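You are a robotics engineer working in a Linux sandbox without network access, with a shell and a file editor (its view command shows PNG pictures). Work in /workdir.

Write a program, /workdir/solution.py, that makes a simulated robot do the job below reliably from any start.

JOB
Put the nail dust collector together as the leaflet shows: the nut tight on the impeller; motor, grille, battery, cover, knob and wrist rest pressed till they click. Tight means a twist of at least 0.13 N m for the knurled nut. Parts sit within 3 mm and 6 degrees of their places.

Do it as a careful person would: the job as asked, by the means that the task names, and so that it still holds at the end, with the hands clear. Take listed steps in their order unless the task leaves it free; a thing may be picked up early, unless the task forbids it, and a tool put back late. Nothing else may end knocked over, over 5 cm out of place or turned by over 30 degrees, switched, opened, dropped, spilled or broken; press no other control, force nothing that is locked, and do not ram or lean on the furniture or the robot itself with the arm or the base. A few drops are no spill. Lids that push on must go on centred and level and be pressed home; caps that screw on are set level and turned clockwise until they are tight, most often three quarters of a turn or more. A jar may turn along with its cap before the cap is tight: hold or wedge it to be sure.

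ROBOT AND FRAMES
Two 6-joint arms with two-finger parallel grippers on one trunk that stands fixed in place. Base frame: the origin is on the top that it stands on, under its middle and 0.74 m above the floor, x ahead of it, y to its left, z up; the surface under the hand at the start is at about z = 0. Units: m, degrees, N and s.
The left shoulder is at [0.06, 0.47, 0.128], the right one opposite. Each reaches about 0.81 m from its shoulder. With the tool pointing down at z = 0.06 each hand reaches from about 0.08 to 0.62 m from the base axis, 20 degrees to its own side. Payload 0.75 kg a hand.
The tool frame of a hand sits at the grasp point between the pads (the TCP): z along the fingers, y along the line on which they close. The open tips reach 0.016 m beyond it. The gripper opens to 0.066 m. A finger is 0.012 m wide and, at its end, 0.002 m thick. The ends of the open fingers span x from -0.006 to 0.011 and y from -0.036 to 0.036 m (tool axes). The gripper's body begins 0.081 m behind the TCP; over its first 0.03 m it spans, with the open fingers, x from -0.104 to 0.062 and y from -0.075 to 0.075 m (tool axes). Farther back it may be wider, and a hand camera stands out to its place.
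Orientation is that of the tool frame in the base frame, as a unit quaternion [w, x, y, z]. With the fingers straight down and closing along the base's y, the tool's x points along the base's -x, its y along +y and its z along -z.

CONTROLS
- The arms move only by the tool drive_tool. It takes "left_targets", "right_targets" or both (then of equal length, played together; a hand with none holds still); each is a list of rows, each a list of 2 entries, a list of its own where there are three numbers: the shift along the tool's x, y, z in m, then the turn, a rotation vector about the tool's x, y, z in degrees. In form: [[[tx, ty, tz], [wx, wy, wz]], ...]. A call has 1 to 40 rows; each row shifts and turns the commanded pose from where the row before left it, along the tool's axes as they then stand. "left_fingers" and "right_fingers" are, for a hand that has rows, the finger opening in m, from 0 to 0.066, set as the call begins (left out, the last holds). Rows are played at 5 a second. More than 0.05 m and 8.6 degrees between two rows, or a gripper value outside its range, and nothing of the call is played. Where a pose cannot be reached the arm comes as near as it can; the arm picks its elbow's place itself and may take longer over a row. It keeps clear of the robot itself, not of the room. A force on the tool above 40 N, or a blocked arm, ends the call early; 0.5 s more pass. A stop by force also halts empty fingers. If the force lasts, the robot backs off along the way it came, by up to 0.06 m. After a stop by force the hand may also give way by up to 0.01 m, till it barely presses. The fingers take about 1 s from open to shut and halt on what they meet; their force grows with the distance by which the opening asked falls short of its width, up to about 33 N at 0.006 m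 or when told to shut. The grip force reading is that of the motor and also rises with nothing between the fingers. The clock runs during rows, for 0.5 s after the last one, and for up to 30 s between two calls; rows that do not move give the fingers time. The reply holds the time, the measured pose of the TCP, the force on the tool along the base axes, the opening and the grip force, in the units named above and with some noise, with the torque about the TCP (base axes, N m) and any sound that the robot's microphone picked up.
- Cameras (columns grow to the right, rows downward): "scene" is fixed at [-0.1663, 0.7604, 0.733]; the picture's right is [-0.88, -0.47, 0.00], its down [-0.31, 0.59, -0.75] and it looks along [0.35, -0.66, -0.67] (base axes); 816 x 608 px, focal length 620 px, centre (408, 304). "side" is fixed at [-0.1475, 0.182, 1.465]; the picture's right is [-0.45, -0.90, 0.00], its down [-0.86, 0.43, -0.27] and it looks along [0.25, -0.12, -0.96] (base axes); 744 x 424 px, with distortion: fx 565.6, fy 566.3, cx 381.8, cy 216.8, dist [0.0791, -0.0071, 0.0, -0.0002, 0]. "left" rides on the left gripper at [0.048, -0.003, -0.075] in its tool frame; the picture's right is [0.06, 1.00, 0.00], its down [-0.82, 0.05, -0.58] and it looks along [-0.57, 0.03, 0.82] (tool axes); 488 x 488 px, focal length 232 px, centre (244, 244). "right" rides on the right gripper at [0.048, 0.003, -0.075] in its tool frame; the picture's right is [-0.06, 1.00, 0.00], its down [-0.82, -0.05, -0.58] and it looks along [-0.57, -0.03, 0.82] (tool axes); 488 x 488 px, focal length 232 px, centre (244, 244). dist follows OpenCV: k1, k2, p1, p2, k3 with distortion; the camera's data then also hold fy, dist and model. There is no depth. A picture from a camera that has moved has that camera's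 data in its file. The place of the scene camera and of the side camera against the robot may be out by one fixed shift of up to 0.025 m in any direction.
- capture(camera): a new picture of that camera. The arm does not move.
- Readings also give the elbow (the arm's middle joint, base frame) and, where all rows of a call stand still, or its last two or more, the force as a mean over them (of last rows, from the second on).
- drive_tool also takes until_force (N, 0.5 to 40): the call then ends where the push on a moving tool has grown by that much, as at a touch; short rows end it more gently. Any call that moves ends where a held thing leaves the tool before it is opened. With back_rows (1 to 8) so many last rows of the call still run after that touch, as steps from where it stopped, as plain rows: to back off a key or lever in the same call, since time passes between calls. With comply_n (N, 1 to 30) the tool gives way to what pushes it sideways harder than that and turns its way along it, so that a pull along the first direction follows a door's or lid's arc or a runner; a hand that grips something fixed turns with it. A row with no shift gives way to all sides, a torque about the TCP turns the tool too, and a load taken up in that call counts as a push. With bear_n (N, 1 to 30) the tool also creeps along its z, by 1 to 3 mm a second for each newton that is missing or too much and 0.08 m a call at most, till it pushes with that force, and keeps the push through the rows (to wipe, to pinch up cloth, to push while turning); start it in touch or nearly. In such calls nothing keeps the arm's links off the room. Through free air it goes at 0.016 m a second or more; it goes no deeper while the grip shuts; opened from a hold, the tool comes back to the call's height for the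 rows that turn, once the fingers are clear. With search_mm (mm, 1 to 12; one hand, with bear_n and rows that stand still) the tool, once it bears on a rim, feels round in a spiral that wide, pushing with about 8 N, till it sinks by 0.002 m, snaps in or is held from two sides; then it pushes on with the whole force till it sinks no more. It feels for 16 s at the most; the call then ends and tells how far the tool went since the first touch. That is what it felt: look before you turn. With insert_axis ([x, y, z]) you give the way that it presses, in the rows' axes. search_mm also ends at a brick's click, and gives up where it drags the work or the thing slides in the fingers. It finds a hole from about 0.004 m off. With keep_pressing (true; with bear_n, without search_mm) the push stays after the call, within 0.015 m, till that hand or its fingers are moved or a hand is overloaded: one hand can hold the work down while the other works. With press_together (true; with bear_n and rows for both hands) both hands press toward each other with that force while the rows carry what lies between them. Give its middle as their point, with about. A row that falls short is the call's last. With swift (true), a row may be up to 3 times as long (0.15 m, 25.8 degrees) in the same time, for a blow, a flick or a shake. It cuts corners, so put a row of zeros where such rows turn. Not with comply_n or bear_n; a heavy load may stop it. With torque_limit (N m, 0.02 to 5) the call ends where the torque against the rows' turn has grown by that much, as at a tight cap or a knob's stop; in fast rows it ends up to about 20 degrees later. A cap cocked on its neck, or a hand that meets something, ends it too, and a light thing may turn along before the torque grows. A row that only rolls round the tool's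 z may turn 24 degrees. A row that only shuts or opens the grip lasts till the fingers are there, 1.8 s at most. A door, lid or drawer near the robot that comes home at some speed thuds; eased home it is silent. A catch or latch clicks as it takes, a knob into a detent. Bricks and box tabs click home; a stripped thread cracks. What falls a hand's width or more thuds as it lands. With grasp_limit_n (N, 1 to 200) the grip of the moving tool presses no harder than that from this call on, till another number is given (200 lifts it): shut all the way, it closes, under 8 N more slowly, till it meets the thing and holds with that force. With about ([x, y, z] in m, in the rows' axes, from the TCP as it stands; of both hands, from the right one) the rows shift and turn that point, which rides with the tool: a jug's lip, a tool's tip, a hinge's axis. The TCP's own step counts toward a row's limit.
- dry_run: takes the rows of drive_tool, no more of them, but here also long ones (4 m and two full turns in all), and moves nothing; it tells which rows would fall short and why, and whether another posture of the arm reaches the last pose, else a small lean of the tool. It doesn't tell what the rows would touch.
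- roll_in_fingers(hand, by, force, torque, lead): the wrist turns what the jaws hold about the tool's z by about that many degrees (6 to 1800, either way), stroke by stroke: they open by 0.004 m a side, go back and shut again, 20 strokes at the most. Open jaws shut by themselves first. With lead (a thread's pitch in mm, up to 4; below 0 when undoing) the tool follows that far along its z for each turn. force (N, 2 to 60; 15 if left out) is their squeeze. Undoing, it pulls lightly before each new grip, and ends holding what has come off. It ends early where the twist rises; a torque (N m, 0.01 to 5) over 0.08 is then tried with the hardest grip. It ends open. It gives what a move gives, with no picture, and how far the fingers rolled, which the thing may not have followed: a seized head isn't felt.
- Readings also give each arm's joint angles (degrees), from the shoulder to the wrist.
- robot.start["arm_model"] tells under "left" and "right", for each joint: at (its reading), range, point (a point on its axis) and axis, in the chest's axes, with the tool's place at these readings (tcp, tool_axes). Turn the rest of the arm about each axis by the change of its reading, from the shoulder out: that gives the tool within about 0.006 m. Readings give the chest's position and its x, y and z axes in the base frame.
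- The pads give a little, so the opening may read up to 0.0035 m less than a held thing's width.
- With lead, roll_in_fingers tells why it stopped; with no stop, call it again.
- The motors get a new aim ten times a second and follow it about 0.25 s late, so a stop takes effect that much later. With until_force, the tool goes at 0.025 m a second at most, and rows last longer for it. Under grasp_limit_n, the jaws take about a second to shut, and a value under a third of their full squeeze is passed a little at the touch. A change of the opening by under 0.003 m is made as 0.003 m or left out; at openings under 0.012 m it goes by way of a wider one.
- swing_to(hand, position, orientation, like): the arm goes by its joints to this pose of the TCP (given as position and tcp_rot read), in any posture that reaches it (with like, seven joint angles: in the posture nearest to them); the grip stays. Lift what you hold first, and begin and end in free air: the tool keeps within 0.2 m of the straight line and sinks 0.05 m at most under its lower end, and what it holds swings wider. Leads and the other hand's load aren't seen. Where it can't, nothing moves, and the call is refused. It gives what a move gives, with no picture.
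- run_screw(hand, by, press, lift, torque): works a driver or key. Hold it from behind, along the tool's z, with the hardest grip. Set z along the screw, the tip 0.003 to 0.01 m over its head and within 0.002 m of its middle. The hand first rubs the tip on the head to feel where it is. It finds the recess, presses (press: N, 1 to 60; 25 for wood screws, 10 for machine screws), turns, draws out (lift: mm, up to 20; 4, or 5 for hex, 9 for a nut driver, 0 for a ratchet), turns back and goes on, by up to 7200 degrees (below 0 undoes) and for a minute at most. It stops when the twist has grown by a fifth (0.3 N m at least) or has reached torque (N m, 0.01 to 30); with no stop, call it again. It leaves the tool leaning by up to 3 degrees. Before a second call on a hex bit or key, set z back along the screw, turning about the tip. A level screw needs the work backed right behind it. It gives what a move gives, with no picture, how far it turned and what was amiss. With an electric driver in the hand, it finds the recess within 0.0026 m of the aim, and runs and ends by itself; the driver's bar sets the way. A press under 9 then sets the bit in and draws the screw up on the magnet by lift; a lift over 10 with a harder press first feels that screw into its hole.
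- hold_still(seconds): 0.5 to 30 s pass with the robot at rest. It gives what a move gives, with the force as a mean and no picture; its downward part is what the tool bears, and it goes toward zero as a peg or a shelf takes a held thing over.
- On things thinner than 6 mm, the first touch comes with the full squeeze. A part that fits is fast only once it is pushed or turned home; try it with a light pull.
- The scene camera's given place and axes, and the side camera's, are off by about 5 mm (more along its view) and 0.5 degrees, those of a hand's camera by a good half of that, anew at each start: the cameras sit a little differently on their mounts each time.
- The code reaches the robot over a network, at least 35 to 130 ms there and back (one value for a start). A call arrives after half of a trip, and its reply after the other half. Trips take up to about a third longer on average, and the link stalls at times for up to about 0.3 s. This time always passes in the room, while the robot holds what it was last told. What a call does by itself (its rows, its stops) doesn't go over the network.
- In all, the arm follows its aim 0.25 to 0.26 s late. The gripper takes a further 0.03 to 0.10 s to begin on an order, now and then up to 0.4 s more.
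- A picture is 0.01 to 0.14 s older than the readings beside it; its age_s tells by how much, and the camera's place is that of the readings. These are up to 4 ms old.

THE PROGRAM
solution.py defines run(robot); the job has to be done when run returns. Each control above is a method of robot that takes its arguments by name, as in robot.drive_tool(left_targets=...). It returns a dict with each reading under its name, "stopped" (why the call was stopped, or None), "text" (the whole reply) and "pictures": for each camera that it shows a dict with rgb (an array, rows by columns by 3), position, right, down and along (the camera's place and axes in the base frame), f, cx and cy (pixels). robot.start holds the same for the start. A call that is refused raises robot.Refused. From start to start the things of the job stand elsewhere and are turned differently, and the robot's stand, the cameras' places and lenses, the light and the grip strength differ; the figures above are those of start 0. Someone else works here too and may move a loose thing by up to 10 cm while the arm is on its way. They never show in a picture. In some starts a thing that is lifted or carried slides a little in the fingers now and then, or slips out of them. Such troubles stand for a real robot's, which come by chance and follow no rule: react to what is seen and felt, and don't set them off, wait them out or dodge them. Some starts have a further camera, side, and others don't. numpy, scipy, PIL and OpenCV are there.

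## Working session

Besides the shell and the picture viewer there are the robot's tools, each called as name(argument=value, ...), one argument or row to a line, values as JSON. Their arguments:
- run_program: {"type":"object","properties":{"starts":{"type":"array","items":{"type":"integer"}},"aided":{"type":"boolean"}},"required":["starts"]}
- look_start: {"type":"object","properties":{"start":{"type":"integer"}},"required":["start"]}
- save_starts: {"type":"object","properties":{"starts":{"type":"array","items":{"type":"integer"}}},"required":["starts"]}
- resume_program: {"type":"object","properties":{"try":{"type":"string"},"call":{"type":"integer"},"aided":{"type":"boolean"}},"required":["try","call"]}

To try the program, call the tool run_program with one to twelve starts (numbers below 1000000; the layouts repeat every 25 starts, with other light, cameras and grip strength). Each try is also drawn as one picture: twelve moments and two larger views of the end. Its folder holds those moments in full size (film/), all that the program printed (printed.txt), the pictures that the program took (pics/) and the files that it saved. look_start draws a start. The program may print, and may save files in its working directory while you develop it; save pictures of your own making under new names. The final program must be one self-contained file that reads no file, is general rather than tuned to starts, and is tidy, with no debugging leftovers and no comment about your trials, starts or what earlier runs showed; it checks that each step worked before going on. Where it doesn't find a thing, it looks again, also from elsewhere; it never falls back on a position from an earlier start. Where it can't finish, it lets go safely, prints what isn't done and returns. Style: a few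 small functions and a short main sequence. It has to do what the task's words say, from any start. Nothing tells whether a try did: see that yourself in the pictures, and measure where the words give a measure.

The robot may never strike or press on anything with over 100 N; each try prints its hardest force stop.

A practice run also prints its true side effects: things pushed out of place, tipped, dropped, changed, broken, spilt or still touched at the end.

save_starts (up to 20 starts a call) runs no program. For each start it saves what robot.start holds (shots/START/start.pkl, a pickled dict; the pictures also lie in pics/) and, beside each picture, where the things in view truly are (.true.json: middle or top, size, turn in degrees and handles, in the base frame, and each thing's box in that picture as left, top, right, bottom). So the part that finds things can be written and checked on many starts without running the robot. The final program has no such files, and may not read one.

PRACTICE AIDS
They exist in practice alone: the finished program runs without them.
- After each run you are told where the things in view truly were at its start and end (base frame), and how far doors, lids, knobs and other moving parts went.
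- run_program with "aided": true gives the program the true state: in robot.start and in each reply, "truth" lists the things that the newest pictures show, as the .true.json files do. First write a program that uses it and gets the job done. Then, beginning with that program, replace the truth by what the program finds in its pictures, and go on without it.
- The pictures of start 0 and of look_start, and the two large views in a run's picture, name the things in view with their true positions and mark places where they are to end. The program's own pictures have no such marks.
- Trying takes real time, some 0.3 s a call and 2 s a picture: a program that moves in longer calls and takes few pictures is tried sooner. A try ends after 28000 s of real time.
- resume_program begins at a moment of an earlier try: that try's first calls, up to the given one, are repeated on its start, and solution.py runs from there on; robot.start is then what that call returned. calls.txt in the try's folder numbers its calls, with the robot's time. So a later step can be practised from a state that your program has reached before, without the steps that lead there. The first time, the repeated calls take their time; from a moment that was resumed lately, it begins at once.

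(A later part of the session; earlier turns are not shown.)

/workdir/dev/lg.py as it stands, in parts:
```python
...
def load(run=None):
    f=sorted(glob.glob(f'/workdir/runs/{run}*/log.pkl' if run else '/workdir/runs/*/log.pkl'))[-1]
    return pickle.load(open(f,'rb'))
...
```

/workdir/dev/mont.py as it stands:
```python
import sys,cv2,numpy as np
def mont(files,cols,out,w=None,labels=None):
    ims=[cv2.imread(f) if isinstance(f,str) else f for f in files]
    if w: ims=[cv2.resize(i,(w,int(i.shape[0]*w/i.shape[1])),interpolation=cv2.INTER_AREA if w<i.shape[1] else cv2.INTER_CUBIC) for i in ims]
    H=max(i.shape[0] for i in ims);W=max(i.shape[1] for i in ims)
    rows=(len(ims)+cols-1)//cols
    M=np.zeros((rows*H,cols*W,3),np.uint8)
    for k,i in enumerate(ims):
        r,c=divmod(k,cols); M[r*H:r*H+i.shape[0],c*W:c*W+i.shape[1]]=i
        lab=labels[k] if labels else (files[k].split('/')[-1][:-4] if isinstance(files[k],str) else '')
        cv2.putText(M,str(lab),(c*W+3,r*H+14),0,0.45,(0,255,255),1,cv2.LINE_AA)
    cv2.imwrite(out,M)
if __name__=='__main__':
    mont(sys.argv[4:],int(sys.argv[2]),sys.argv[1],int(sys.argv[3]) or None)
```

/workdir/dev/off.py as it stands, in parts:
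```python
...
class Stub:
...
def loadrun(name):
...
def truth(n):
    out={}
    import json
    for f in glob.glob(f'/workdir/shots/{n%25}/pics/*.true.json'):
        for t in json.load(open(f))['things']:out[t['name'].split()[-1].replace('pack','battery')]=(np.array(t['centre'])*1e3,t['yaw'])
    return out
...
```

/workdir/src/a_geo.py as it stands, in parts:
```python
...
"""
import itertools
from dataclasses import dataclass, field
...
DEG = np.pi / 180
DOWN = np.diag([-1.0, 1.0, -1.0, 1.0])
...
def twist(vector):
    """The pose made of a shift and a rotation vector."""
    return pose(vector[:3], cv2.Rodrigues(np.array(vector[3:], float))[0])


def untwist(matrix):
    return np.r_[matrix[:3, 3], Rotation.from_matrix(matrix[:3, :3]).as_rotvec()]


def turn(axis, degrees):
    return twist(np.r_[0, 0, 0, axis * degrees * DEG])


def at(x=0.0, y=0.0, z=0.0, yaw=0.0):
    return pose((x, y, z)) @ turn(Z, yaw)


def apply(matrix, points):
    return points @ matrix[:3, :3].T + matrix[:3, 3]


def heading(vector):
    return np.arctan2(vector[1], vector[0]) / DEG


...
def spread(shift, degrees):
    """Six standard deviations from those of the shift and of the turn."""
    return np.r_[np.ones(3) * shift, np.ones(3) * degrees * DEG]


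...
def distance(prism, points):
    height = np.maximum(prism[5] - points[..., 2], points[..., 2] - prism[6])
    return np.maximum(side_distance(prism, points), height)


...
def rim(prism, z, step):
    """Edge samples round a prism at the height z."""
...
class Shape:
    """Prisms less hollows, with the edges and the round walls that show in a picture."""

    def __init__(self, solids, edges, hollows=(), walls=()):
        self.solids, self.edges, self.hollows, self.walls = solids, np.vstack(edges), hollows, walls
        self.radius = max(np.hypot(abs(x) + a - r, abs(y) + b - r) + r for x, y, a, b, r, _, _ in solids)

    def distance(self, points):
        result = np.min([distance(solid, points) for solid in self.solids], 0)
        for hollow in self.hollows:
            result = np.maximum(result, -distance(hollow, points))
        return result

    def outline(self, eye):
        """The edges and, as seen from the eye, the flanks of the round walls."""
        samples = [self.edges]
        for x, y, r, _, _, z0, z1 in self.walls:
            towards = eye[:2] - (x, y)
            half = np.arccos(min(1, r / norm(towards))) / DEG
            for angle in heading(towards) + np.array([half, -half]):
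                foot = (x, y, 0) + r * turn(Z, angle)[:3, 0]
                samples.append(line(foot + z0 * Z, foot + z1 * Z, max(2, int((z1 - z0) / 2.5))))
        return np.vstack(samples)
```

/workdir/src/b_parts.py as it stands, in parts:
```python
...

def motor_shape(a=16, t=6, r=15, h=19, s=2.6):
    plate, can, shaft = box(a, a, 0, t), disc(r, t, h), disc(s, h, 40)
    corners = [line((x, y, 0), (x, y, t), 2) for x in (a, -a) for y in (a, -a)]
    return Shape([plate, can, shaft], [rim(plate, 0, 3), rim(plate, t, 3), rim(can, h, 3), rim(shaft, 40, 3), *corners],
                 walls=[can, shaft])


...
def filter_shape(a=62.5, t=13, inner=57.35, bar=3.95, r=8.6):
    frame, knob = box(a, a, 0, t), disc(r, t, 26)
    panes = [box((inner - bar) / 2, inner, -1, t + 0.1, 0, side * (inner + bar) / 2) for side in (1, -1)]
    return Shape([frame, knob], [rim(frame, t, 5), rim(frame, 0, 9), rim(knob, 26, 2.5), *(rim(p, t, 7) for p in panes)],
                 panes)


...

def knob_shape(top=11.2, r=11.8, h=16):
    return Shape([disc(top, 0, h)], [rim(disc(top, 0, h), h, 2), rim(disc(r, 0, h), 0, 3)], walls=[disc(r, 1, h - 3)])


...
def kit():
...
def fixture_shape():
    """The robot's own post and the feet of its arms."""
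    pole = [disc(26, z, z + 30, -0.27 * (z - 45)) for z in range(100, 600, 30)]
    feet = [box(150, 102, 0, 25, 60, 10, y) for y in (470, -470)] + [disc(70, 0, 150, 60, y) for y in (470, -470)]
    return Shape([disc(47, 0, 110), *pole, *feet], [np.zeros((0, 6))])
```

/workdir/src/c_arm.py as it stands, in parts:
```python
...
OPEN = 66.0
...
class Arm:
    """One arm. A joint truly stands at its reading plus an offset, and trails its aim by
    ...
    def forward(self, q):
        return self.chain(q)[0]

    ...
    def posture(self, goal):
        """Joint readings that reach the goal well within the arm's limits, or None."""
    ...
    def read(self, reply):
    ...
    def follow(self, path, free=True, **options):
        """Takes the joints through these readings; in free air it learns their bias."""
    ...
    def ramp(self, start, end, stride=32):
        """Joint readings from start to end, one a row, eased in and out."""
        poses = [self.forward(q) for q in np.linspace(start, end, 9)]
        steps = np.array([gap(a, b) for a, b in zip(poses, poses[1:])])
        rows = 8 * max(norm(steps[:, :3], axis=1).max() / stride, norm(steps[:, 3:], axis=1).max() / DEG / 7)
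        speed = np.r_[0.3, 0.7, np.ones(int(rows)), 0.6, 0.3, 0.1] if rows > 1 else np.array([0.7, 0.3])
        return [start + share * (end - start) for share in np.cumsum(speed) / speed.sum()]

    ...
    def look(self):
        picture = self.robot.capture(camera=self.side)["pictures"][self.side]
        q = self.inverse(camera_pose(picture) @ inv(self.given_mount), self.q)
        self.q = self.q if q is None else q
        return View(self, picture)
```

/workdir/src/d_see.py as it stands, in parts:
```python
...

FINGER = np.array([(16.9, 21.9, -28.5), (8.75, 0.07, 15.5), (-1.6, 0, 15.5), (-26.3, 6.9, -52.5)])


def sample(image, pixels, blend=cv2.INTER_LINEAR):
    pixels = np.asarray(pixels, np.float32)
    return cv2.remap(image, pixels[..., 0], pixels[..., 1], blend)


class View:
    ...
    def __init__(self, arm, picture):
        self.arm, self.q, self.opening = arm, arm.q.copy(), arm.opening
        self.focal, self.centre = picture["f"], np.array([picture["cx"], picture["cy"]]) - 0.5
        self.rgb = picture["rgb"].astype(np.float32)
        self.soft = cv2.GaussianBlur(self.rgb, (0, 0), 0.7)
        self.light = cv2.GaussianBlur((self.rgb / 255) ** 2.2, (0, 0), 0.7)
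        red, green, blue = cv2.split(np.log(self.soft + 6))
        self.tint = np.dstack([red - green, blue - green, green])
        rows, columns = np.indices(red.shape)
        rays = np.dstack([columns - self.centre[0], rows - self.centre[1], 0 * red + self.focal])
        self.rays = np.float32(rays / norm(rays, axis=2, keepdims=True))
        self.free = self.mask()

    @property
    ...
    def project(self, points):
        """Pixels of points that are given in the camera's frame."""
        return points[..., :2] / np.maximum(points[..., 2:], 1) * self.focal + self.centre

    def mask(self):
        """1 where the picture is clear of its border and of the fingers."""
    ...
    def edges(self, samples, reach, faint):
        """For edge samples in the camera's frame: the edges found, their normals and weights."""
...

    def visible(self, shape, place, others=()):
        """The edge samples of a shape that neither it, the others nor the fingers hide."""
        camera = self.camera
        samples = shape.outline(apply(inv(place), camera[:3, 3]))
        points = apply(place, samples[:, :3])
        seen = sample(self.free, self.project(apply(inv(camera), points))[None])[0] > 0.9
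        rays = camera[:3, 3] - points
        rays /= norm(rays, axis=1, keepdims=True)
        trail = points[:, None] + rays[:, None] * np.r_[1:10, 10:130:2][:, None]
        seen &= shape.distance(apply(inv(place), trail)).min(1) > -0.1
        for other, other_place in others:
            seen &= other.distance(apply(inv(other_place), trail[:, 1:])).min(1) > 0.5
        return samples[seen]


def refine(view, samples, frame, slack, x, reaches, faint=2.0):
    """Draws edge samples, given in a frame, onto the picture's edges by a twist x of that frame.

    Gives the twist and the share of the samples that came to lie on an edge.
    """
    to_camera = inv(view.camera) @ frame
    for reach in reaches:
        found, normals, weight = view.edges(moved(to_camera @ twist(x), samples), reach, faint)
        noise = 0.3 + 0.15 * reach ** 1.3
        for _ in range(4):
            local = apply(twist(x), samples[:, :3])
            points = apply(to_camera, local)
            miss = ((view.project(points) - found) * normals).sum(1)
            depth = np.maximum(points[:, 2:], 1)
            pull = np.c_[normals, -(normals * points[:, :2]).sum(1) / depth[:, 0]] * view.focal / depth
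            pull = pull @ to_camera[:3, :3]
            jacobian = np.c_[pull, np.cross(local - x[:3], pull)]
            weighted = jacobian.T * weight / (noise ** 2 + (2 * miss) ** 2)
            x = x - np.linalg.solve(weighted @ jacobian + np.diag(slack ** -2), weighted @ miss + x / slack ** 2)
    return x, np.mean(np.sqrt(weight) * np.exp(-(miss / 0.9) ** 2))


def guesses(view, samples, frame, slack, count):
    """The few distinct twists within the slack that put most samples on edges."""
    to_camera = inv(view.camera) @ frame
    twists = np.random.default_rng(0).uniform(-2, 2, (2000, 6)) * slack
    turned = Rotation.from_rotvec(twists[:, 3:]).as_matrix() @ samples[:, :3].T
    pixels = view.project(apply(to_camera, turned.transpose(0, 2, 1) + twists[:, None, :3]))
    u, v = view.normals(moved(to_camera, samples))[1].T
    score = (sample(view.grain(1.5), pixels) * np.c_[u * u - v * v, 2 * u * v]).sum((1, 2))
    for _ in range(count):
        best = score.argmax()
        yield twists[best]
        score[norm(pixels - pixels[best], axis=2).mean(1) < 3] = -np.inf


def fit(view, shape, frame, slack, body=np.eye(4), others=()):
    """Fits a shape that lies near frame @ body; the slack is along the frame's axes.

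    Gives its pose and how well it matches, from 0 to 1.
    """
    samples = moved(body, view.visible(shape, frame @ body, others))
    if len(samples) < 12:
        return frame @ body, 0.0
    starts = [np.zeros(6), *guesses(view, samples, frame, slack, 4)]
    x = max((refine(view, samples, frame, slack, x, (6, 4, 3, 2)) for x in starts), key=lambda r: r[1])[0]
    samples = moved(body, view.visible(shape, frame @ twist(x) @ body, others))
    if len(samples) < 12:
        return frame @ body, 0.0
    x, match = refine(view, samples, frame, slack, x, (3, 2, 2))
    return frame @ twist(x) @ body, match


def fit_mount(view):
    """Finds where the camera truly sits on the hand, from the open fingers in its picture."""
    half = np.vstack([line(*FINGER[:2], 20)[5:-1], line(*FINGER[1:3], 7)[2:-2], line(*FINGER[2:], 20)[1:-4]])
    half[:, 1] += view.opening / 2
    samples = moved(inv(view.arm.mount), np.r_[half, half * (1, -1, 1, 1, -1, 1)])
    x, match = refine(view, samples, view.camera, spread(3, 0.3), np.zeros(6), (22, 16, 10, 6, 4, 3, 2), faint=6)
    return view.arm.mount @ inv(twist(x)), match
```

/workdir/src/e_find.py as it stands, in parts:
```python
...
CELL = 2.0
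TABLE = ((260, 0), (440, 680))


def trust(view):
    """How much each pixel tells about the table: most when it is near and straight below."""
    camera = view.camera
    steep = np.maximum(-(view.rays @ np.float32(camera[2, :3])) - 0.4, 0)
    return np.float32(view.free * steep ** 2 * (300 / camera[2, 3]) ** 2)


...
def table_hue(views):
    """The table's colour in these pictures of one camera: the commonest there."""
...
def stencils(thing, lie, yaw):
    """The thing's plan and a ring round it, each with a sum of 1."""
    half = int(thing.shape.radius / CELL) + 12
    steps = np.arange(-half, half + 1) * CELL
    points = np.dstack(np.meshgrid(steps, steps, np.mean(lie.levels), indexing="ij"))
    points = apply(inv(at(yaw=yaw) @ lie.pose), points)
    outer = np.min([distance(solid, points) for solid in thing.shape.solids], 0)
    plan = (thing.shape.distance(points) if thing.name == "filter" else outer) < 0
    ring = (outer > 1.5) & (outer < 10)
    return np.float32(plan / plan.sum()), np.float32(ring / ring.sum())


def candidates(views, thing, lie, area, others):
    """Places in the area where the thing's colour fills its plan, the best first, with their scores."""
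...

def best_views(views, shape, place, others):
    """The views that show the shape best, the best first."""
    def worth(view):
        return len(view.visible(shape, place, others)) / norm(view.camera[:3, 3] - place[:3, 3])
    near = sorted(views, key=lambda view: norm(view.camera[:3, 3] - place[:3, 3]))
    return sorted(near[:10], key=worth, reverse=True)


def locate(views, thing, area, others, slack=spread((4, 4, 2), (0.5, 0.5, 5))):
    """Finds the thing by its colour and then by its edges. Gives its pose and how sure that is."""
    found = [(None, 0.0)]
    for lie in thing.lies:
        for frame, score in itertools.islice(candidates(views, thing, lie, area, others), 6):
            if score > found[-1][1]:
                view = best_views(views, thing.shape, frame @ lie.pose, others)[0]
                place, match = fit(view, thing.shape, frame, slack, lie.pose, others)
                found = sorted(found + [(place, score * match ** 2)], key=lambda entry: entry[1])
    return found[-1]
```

View /workdir/dev/m.png

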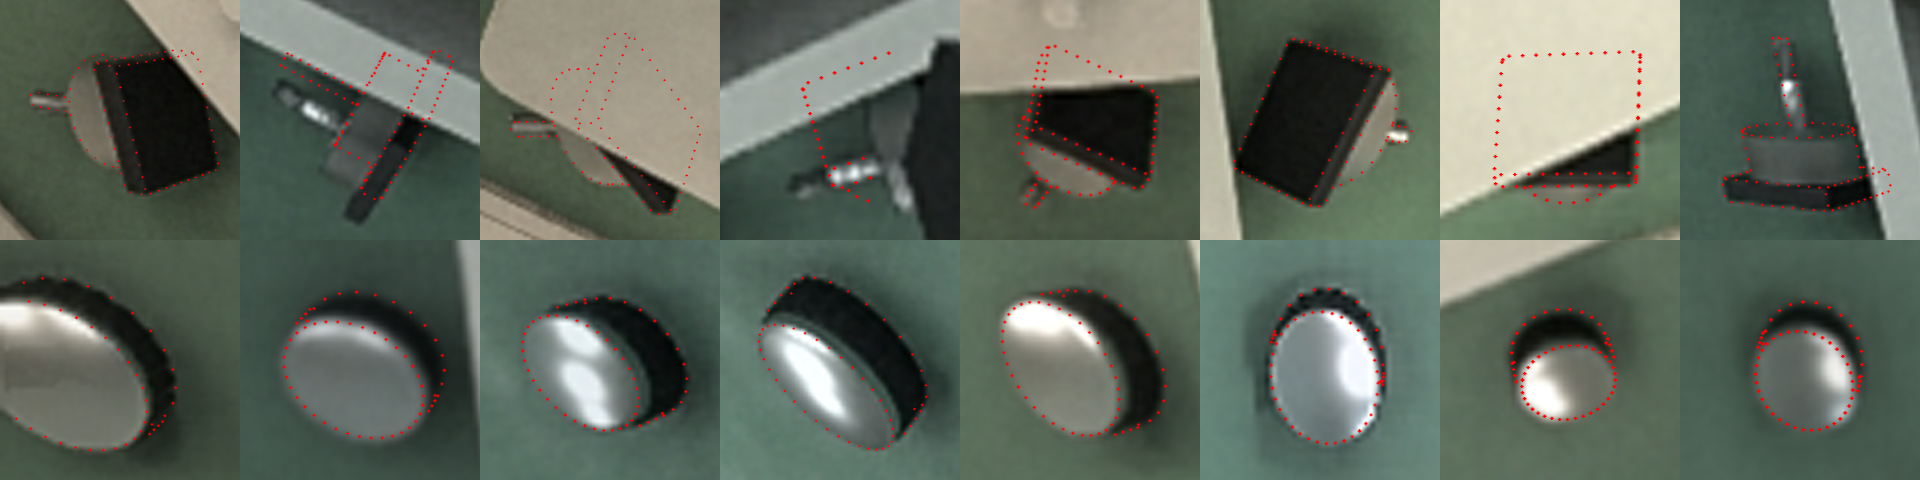

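```bash
cd /workdir && python - <<'E'
s=open('src/b_parts.py').read()
s=s.replace("def motor_shape(a=16, t=6, r=15, h=19, s=2.6)","def motor_shape(a=16, t=6, r=14.5, h=18, s=2.2)")
s=s.replace('''*(rim(p, t, 7) for p in panes)],
                 panes)''','''*(rim(p, t, 7) for p in panes)],
                 blanks=panes)''')
s=s.replace("def knob_shape(top=11.2, r=11.8, h=16)","def knob_shape(top=11.1, r=11.8, h=14.8)")
open('src/b_parts.py','w').write(s)
s=open('src/a_geo.py').read()
s=s.replace('''    """Prisms less hollows, with the edges and the round walls that show in a picture."""

    def __init__(self, solids, edges, hollows=(), walls=()):
        self.solids, self.edges, self.hollows, self.walls = solids, np.vstack(edges), hollows, walls
''','''    """Prisms less hollows, with the edges and the round walls that show in a picture.

    Blanks are the parts of it that have another colour.
    """

    def __init__(self, solids, edges, hollows=(), walls=(), blanks=()):
        self.solids, self.edges, self.hollows, self.walls, self.blanks = solids, np.vstack(edges), hollows, walls, blanks
''')
open('src/a_geo.py','w').write(s)
s=open('src/e_find.py').read()
s=s.replace('''    plan = (thing.shape.distance(points) if thing.name == "filter" else outer) < 0
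''','''    plan = np.all([outer < 0] + [distance(blank, points) > 0 for blank in thing.shape.blanks], 0)
''')
s=s.replace('''            if score > found[-1][1]:
                view = best_views(views, thing.shape, frame @ lie.pose, others)[0]
                place, match = fit(view, thing.shape, frame, slack, lie.pose, others)
                found = sorted(found + [(place, score * match ** 2)], key=lambda entry: entry[1])
    return found[-1]''','''            if score > best.sure:
                fits = [fit(view, thing.shape, frame, slack, lie.pose, others)
                        for view in best_views(views, thing.shape, frame @ lie.pose, others)[:2]]
                sure = score * np.mean([match for _, match in fits]) ** 2
                if sure > best.sure:
                    best = Found(*max(fits, key=lambda entry: entry[1]), sure)
    return best''')
s=s.replace("    found = [(None, 0.0)]\n","    best = Found(None, 0.0, 0.0)\n")
s=s.replace("Gives its pose and how sure that is.","")
s=s.replace('edges. """','edges."""')
s=s.replace("TABLE = ((260, 0), (440, 680))\n","TABLE = ((260, 0), (440, 680))\nFound = namedtuple(\"Found\", \"place match sure\")\n")
open('src/e_find.py','w').write(s)
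s=open('src/d_see.py').read()
s=s.replace("trail[:, 1:])).min(1) > 0.5","trail[:, 3:])).min(1) > 1.2")
open('src/d_see.py','w').write(s)
E
sed -i 's/^import itertools$/import itertools\nfrom collections import namedtuple/' src/a_geo.py
cat > src/f_bench.py <<'E'


# ---------------------------------------------------------------- the bench

FIXTURES = fixture_shape(), np.eye(4)
CARRY = 105
PARK = (0, 260, 290, 10)
SURVEY = [PARK, (45, 260, 290, 10), (90, 260, 290, 10), (95, 330, 280, -18), (62, 350, 280, -16), (25, 350, 280, -12)]
GAZES = [(260, 0, 25), (220, 60, 0), (180, 0, 0), (220, -60, 10), (200, -10, 35)]
BY_SIZE = "leaflet filter impeller grille rest battery nut cover knob motor".split()


class Failure(Exception):
    """A step that did not work."""


def hand_points(opening):
    """Balls that fill the hand, in the tool's frame: rows of a centre and a radius."""
    finger = [(0, 1, 14.5, 1), (7.5, 1, 14.5, 1), (-3, 5, -5, 6), (7, 5, -5, 6), (-8, 12, -28, 10), (8, 12, -28, 10),
              (-14, 22, -52, 13), (10, 22, -52, 13)]
    half = [(x, y + opening / 2, z, r) for x, y, z, r in finger] + [(0, 55, -88, 22), (47, 15, -96, 15), (-89, 12, -96, 16)]
    stem = [(-55, 0, -100, 20), (-85, 0, -125, 22), (0, 0, -110, 42), (0, 0, -155, 38), (0, 0, -200, 38)]
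    return np.vstack([half, np.multiply(half, (1, -1, 1, 1)), stem])


def level(place):
    return at(*place[:2, 3], 0, heading(place[:, 0]))


class Bench:
    """The arms and what is known about the things on the table."""

    def __init__(self, robot):
        self.arms = [Arm(robot, side) for side in ("left", "right")]
        self.things = {thing.name: thing for thing in kit()}
        self.housing = self.things["housing"]
        self.fitted = {}

    def obstacles(self, *left_out):
        """Shapes and poses of the fixtures and of all known things but these."""
        for name, seat in self.fitted.items():
            self.things[name].place = self.housing.place @ seat
        return [FIXTURES] + [(thing.shape, thing.place) for thing in self.things.values()
                             if thing.place is not None and thing.name not in left_out]

    def clearance(self, tools, balls, *left_out):
        """For each pose of the tool, how far these balls on it keep from the obstacles."""
        points = np.array([apply(tool, balls[:, :3]) for tool in tools])
        gaps = [shape.distance(apply(inv(place), points)) for shape, place in self.obstacles(*left_out)]
        return (np.min(gaps, 0) - balls[:, 3]).min(1)

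    # ---- moving

    def station(self, arm, bearing, radius, height, tilt):
        inward = -np.sign(arm.pivots[0, 1])
        return arm.posture(at(*arm.pivots[0, :2], 0, inward * bearing) @ at(radius, 0, height) @ turn(Y, tilt) @ DOWN)

    def park(self, arm):
        q = self.station(arm, *PARK)
        if np.abs(q - arm.q).max() > 3 * DEG:
            self.travel(arm, q)

    def travel(self, arm, q, opening=None):
        """Goes to a posture by the first route that keeps clear, or else by the clearest."""
        def raised(q):
            higher = arm.posture(at(z=50) @ arm.forward(q + arm.offset))
            return q if higher is None else higher

        def drawn_in(q):
            return np.r_[q[0], self.station(arm, 0, 330, 230, 0)[1:5], q[5]]

        def room(path):
            tools = [arm.forward(q + arm.offset) for q in path]
            floor = [(apply(tool, balls[:, :3])[:, 2] - balls[:, 3]).min() for tool in tools]
            gaps = np.minimum(self.clearance(tools, balls, arm.load and arm.load.name), floor)
            return min(0, gaps.min() - min(22, gaps[0] - 2, gaps[-1] - 2))

        balls = hand_points(max(arm.opening, opening or 0))
        if arm.load:
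            corners = apply(arm.grip, arm.load.shape.edges[::4, :3])
            balls = np.r_[balls, np.c_[corners, np.ones(len(corners))]]
        start, end = (arm.q, raised(arm.q)), (raised(q), q)
        routes = [(arm.q, q), (*start, *end), (arm.q, drawn_in(arm.q), drawn_in(q), q),
                  (*start, drawn_in(arm.q), drawn_in(q), *end)]
        paths = [[step for leg in zip(route, route[1:]) for step in arm.ramp(*leg)] for route in routes]
        if not arm.follow(max(paths, key=room), opening=opening):
            raise Failure(f"the {arm.side} arm was stopped on its way")

    def gaze(self, arm, point, far, spin=0, lean=0):
        """A picture of the point from about this far, or None if the arm can't get there."""
        for lean in range(lean, 60, 5):
            tool = at(*point, arm.bearing(point)) @ turn(Y, -lean) @ turn(Z, spin) @ DOWN
            tool = tool @ at(0.186 * far - 48, 0, 75 - 0.983 * far)
            q = arm.posture(tool)
            if q is not None and tool[2, 3] > 130 and self.clearance([tool], hand_points(OPEN))[0] > 30:
                self.travel(arm, q, None if arm.load else OPEN)
                return arm.look()
        return None

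    # ---- looking

    def scan(self, arm, shift=0):
        """Pictures of the arm's half of the table; with a shift, from other places."""
        views = []
        for other in self.arms:
            self.park(other)
        for bearing, radius, height, tilt in SURVEY:
            self.travel(arm, self.station(arm, bearing - 9 * shift, radius - 15 * shift, height, tilt), OPEN)
            views.append(arm.look())
        return views

    def calibrate(self, sightings):
        """Finds the joints' offsets that make all sightings of the housing agree."""
        start = level(self.housing.place)

        def errors(x):
            self.housing.place = start @ at(x[0], x[1], 0, x[2])
            for arm, offset in zip(self.arms, x[3:].reshape(2, 6)):
                arm.offset = offset * DEG
            misses = [untwist(inv(self.housing.place) @ view.camera @ seen) for view, seen in sightings]
            return np.r_[(misses / spread(0.6, 0.2)).ravel(), x[3:] / np.tile([1.2, 0.6, 0.6, 3, 3, 3], 2)]

        errors(least_squares(errors, np.zeros(15), loss="soft_l1").x)

    def sight(self, view):
        """The housing's pose in the frame of a camera whose own pose is still rough, or None."""
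        area = (self.housing.place[:2, 3], (200, 200))
        for frame, _ in itertools.islice(candidates([view], self.housing, self.housing.lies[0], area, ()), 8):
            for slack in (spread(3, (0.7, 0.7, 3)), spread((4, 4, 6), (2.5, 2.5, 3))):
                place, match = fit(view, self.housing.shape, frame @ at(z=50), slack, at(z=-50))
                if match > 0.7:
                    return inv(view.camera) @ place
        return None

    def get_bearings(self):
        """Looks over the table, learns the arms' errors on the housing and finds the parts."""
        views, sightings = [], []
        for arm in self.arms:
            self.park(arm)
        for arm in self.arms:
            scan = self.scan(arm)
            arm.mount = np.median([fit_mount(view)[0] for view in scan], 0)
            arm.hue = table_hue(scan)
            views += scan
            self.park(arm)
        self.housing.place = next(candidates(views, self.housing, self.housing.lies[0], TABLE, [FIXTURES]))[0]
        for arm in self.arms:
            inward = -np.sign(arm.pivots[0, 1])
            for far, spin, lean in GAZES:
                view = self.gaze(arm, self.housing.place[:3, 3] + 69 * Z, far, spin * inward, lean)
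                seen = view and self.sight(view)
                if seen is not None:
                    sightings.append((view, seen))
                    self.calibrate(sightings)
                    views.append(view)
            self.park(arm)
        self.take_stock(views)

    def take_stock(self, views):
        """Finds all loose things anew."""
        loose = [self.things[name] for name in BY_SIZE if name not in self.fitted]
        for thing in loose:
            thing.place = None
        for thing in loose:
            area = ((500, 0), (250, 400)) if thing.name == "leaflet" else TABLE
            found = locate(views, thing, area, self.obstacles())
            thing.place = found.place if found.sure > 0.08 else None
E
cat > dev/t8.py <<'E'
exec(open('/workdir/dev/off.py').read())
for n in map(int,sys.argv[1:]):
    L,arms,V=loadrun(f'007_start{n}');T=truth(n);t0=time.time();r=Stub();r.start=L[0][2]
    B=Bench(r);B.arms=list(arms.values())
    for a in B.arms:a.hue=table_hue([v for v in V if v.arm is a and v.tag=='S'])
    B.housing.place=next(candidates([v for v in V if v.tag=='S'],B.housing,B.housing.lies[0],TABLE,[FIXTURES]))[0]
    o=[B.housing.place[:2,3]-T['housing'][0][:2],round(heading(B.housing.place[:,0]))];S=[]
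    for v in V:
        if v.tag=='H':
            s=B.sight(v)
            if s is not None:S.append((v,s));B.calibrate(S)
    o+=[len(S),B.housing.place[:2,3]-T['housing'][0][:2],round(time.time()-t0)]
    for name in BY_SIZE:
        th=B.things[name];f=locate(V,th,((500, 0), (250, 400)) if name == "leaflet" else TABLE,B.obstacles());p=th.place=f.place
        P=T[name][0][:2]
        if name=='leaflet':P=apply(at(*P,0,T[name][1]+90),np.array([-96,0,0]))[:2]
        if p is None:o.append(name+' NONE');continue
        c=apply(p,20*Z if name=='motor' else 0*Z)
        o.append(f'| {name[:4]} {norm(c[:2]-P):.0f} {f.sure:.2f}')
    print(n,*o,round(time.time()-t0),flush=True)
E
export OMP_NUM_THREADS=1 OPENBLAS_NUM_THREADS=1; python dev/t8.py 0 1 3 4 7 & python dev/t8.py 14 17 20 21 23; wait
```

```text
0 [-8.  4.] 0 10 [-1.71 -1.12] 24 | leaf 7 0.46 | filt 2 0.48 | impe 2 0.66 | gril 2 0.28 | rest 3 0.61 | batt 4 0.46 | nut 1 0.12 | cove 2 0.35 | knob 0 0.27 | moto 3 0.08 65
14 [  0. -22.] 90 10 [-2.86  1.26] 23 | leaf 1 0.48 | filt 4 0.50 | impe 3 0.58 | gril 2 0.32 | rest 3 0.65 | batt 4 0.23 | nut 1 0.62 | cove 2 0.28 | knob 1 0.37 | moto 2 0.15 69
17 [0. 0.] 0 10 [0.58 1.33] 18 | leaf 6 0.55 | filt 2 0.57 | impe 2 0.58 | gril 3 0.34 | rest 5 0.61 | batt 2 0.37 | nut 2 0.70 | cove 3 0.09 | knob 2 0.56 | moto 3 0.22 59
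1 [-16.   2.] 90 8 [-3.85 -1.69] 29 | leaf 10 0.40 | filt 5 0.57 | impe 5 0.62 | gril 6 0.39 | rest 2 0.19 | batt 4 0.29 | nut 4 0.49 | cove 2 0.36 | knob 2 0.07 | moto 1 0.06 70
20 [-2. -4.] 0 10 [-3.18  0.75] 21 | leaf 3 0.46 | filt 4 0.62 | impe 3 0.63 | gril 3 0.32 | rest 1 0.64 | batt 4 0.17 | nut 2 0.11 | cove 3 0.25 | knob 522 0.10 | moto 506 0.01 67
3 [16. 10.] 0 5 [-9.79 -6.27] 32 | leaf 35 0.31 | filt 9 0.57 | impe 10 0.20 | gril 8 0.38 | rest 46 0.08 | batt 30 0.10 | nut 13 0.32 | cove 36 0.10 | knob 370 0.02 | moto 387 0.01 79
21 [18. 22.] 0 8 [-0.71 -3.67] 28 | leaf 2 0.50 | filt 4 0.69 | impe 6 0.60 | gril 7 0.31 | rest 9 0.54 | batt 4 0.24 | nut 6 0.50 | cove 3 0.38 | knob 4 0.20 | moto 4 0.13 70
4 [ 0. 12.] 0 10 [ 0.23 -0.71] 23 | leaf 9 0.46 | filt 2 0.61 | impe 4 0.61 | gril 6 0.28 | rest 1 0.74 | batt 1 0.06 | nut 2 0.40 | cove 0 0.41 | knob 1 0.05 | moto 523 0.02 66
23 [10. 12.] 0 10 [ 3.43 -2.46] 21 | leaf 6 0.51 | filt 3 0.49 | impe 4 0.69 | gril 2 0.35 | rest 7 0.30 | batt 7 0.30 | nut 5 0.17 | cove 4 0.32 | knob 5 0.26 | moto 2 0.24 65
7 [-10.  -2.] 90 10 [-6.75 -1.18] 25 | leaf 6 0.43 | filt 7 0.48 | impe 6 0.56 | gril 5 0.45 | rest 4 0.55 | batt 4 0.26 | nut 5 0.69 | cove 6 0.11 | knob 6 0.42 | moto 6 0.21 66
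```

```bash
cd /workdir && python - <<'E'
s=open('src/d_see.py').read()
a=s.index('    def visible');b=s.index('def refine')
s=s[:a]+'''    def visible(self, shape, place, others=()):
        """The edge samples of a shape that neither it, the others nor the fingers hide."""
        camera = self.camera
        samples = shape.outline(apply(inv(place), camera[:3, 3]))
        samples = samples[sample(self.free, self.project(apply(inv(camera) @ place, samples[None, :, :3])))[0] > 0.9]
        if not len(samples):
            return samples
        points = apply(place, samples[:, :3])
        rays = camera[:3, 3] - points
        trail = points[:, None] + (rays / norm(rays, axis=1, keepdims=True))[:, None] * STEPS[:, None]
        seen = shape.distance(apply(inv(place), trail)).min(1) > -0.1
        for other, other_place in others:
            if other.distance(apply(inv(other_place), trail[::8, ::4])).min() < 30:
                seen &= other.distance(apply(inv(other_place), trail[:, 3:])).min(1) > 1.2
        return samples[seen]


'''+s[b:]
s=s.replace("(-26.3, 6.9, -52.5)])\n","(-26.3, 6.9, -52.5)])\nSTEPS = np.r_[1:10, 10:40:2, 40:140:3]\n")
s=s.replace("    return frame @ twist(x) @ body, match\n","    return frame @ twist(x) @ body, match * min(1, len(samples) / len(shape.edges) / 0.25)\n")
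s=s.replace("        self.free = self.mask()\n","        self.free = self.mask()\n")
open('src/d_see.py','w').write(s)
s=open('src/e_find.py').read()
a=s.index('def best_views')
s=s[:a]+'''def best_view(views, shape, place, others):
    """The view that shows most of the shape from near and from above."""
    def worth(view):
        ray = view.camera[:3, 3] - place[:3, 3]
        return len(view.visible(shape, place, others)) * (ray[2] / norm(ray)) ** 2 / norm(ray)
    return max(sorted(views, key=lambda view: norm(view.camera[:2, 3] - place[:2, 3]))[:10], key=worth)


def locate(views, thing, area, others, slack=spread((4, 4, 2), (0.5, 0.5, 5))):
    """Finds the thing by its colour and then by its edges."""
    best = Found(None, 0.0, 0.0)
    for lie in thing.lies:
        for frame, score in itertools.islice(candidates(views, thing, lie, area, others), 6):
            if score * 0.8 > best.sure:
                view = best_view(views, thing.shape, frame @ lie.pose, others)
                place, match = fit(view, thing.shape, frame, slack, lie.pose, others)
                best = max(best, Found(place, match, score * match ** 2), key=lambda found: found.sure)
    return best
'''
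s=s.replace('''def trust(view):
    """How much each pixel tells about the table: most when it is near and straight below."""
    camera = view.camera
    steep = np.maximum(-(view.rays @ np.float32(camera[2, :3])) - 0.4, 0)
    return np.float32(view.free * steep ** 2 * (300 / camera[2, 3]) ** 2)
''','''def trust(view):
    """How much each pixel tells about the table: most when it is near and straight below."""
    camera = np.float32(view.camera)
    steep = np.maximum(-cv2.transform(view.rays, camera[2:3, :3]) - 0.4, 0)
    return view.free * (steep * 300 / camera[2, 3]) ** 2
''')
open('src/e_find.py','w').write(s)
s=open('src/f_bench.py').read()
a=s.index('    def sight');b=s.index('    def get_bearings')
s=s[:a]+'''    def sight(self, view):
        """The housing's pose in the frame of a camera whose own pose is still rough, or None."""
        arm, area = view.arm, (self.housing.place[:2, 3], (180, 180))
        known = arm.offset
        for roll, pitch in sorted(itertools.product((0, 3.5, -3.5), repeat=2), key=norm):
            arm.offset = known + np.radians([0, 0, 0, roll, pitch, 0])
            for frame, _ in itertools.islice(candidates([view], self.housing, self.housing.lies[0], area, ()), 4):
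                place, match = fit(view, self.housing.shape, frame @ at(z=50), spread(4, (1.5, 1.5, 3)), at(z=-50))
                if match > 0.5:
                    place, match = fit(view, self.housing.shape, place @ at(z=50), spread(2, 1.5), at(z=-50))
                if match > 0.7:
                    return inv(view.camera) @ place
        arm.offset = known
        return None

'''+s[b:]
s=s.replace("        start = level(self.housing.place)\n\n        def errors","        start = level(sightings[0][0].camera @ sightings[0][1])\n\n        def errors")
open('src/f_bench.py','w').write(s)
E
export OMP_NUM_THREADS=1 OPENBLAS_NUM_THREADS=1; python dev/t8.py 0 1 3 4 7 & python dev/t8.py 14 17 20 21 23; wait
```

```text
14 [  0. -22.] 90 10 [-2.7   1.31] 22 | leaf 2 0.51 | filt 4 0.63 | impe 3 0.70 | gril 2 0.37 | rest 7 0.70 | batt 4 0.22 | nut 1 0.55 | cove 2 0.30 | knob 1 0.42 | moto 4 0.25 52
0 [-8.  4.] 0 10 [-1.57 -1.15] 22 | leaf 1 0.47 | filt 1 0.48 | impe 2 0.66 | gril 2 0.29 | rest 3 0.61 | batt 3 0.22 | nut 2 0.64 | cove 2 0.35 | knob 0 0.39 | moto 3 0.33 53
17 [0. 0.] 0 10 [0.63 1.29] 20 | leaf 6 0.56 | filt 2 0.64 | impe 3 0.61 | gril 3 0.34 | rest 3 0.67 | batt 2 0.37 | nut 2 0.71 | cove 3 0.35 | knob 2 0.58 | moto 3 0.17 52
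1 [-16.   2.] 90 10 [-4.09 -1.57] 24 | leaf 9 0.42 | filt 4 0.60 | impe 6 0.66 | gril 7 0.36 | rest 5 0.75 | batt 2 0.16 | nut 5 0.53 | cove 4 0.28 | knob 2 0.30 | moto 4 0.27 57
20 [-2. -4.] 0 10 [-3.09  0.75] 19 | leaf 3 0.50 | filt 4 0.65 | impe 3 0.70 | gril 3 0.33 | rest 6 0.78 | batt 3 0.11 | nut 2 0.42 | cove 4 0.21 | knob 2 0.36 | moto 5 0.26 48
3 [16. 10.] 0 10 [-6.76 -3.74] 21 | leaf 15 0.47 | filt 7 0.77 | impe 8 0.64 | gril 6 0.45 | rest 9 0.63 | batt 10 0.37 | nut 8 0.57 | cove 12 0.36 | knob 9 0.41 | moto 8 0.27 51
21 [18. 22.] 0 10 [-1.07 -3.5 ] 19 | leaf 2 0.43 | filt 4 0.69 | impe 6 0.70 | gril 7 0.32 | rest 9 0.71 | batt 4 0.27 | nut 4 0.46 | cove 7 0.34 | knob 1 0.30 | moto 5 0.11 47
4 [ 0. 12.] 0 10 [ 0.63 -0.72] 15 | leaf 6 0.46 | filt 2 0.62 | impe 4 0.68 | gril 6 0.34 | rest 5 0.67 | batt 1 0.25 | nut 1 0.29 | cove 2 0.34 | knob 1 0.19 | moto 489 0.04 42
23 [10. 12.] 0 10 [ 3.47 -2.44] 19 | leaf 6 0.54 | filt 5 0.61 | impe 3 0.66 | gril 2 0.35 | rest 7 0.49 | batt 7 0.37 | nut 5 0.68 | cove 4 0.34 | knob 5 0.25 | moto 4 0.17 45
7 [-10.  -2.] 90 10 [-6.82 -1.16] 20 | leaf 9 0.41 | filt 7 0.44 | impe 6 0.56 | gril 5 0.52 | rest 4 0.76 | batt 2 0.17 | nut 5 0.69 | cove 6 0.44 | knob 5 0.35 | moto 6 0.27 43
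```

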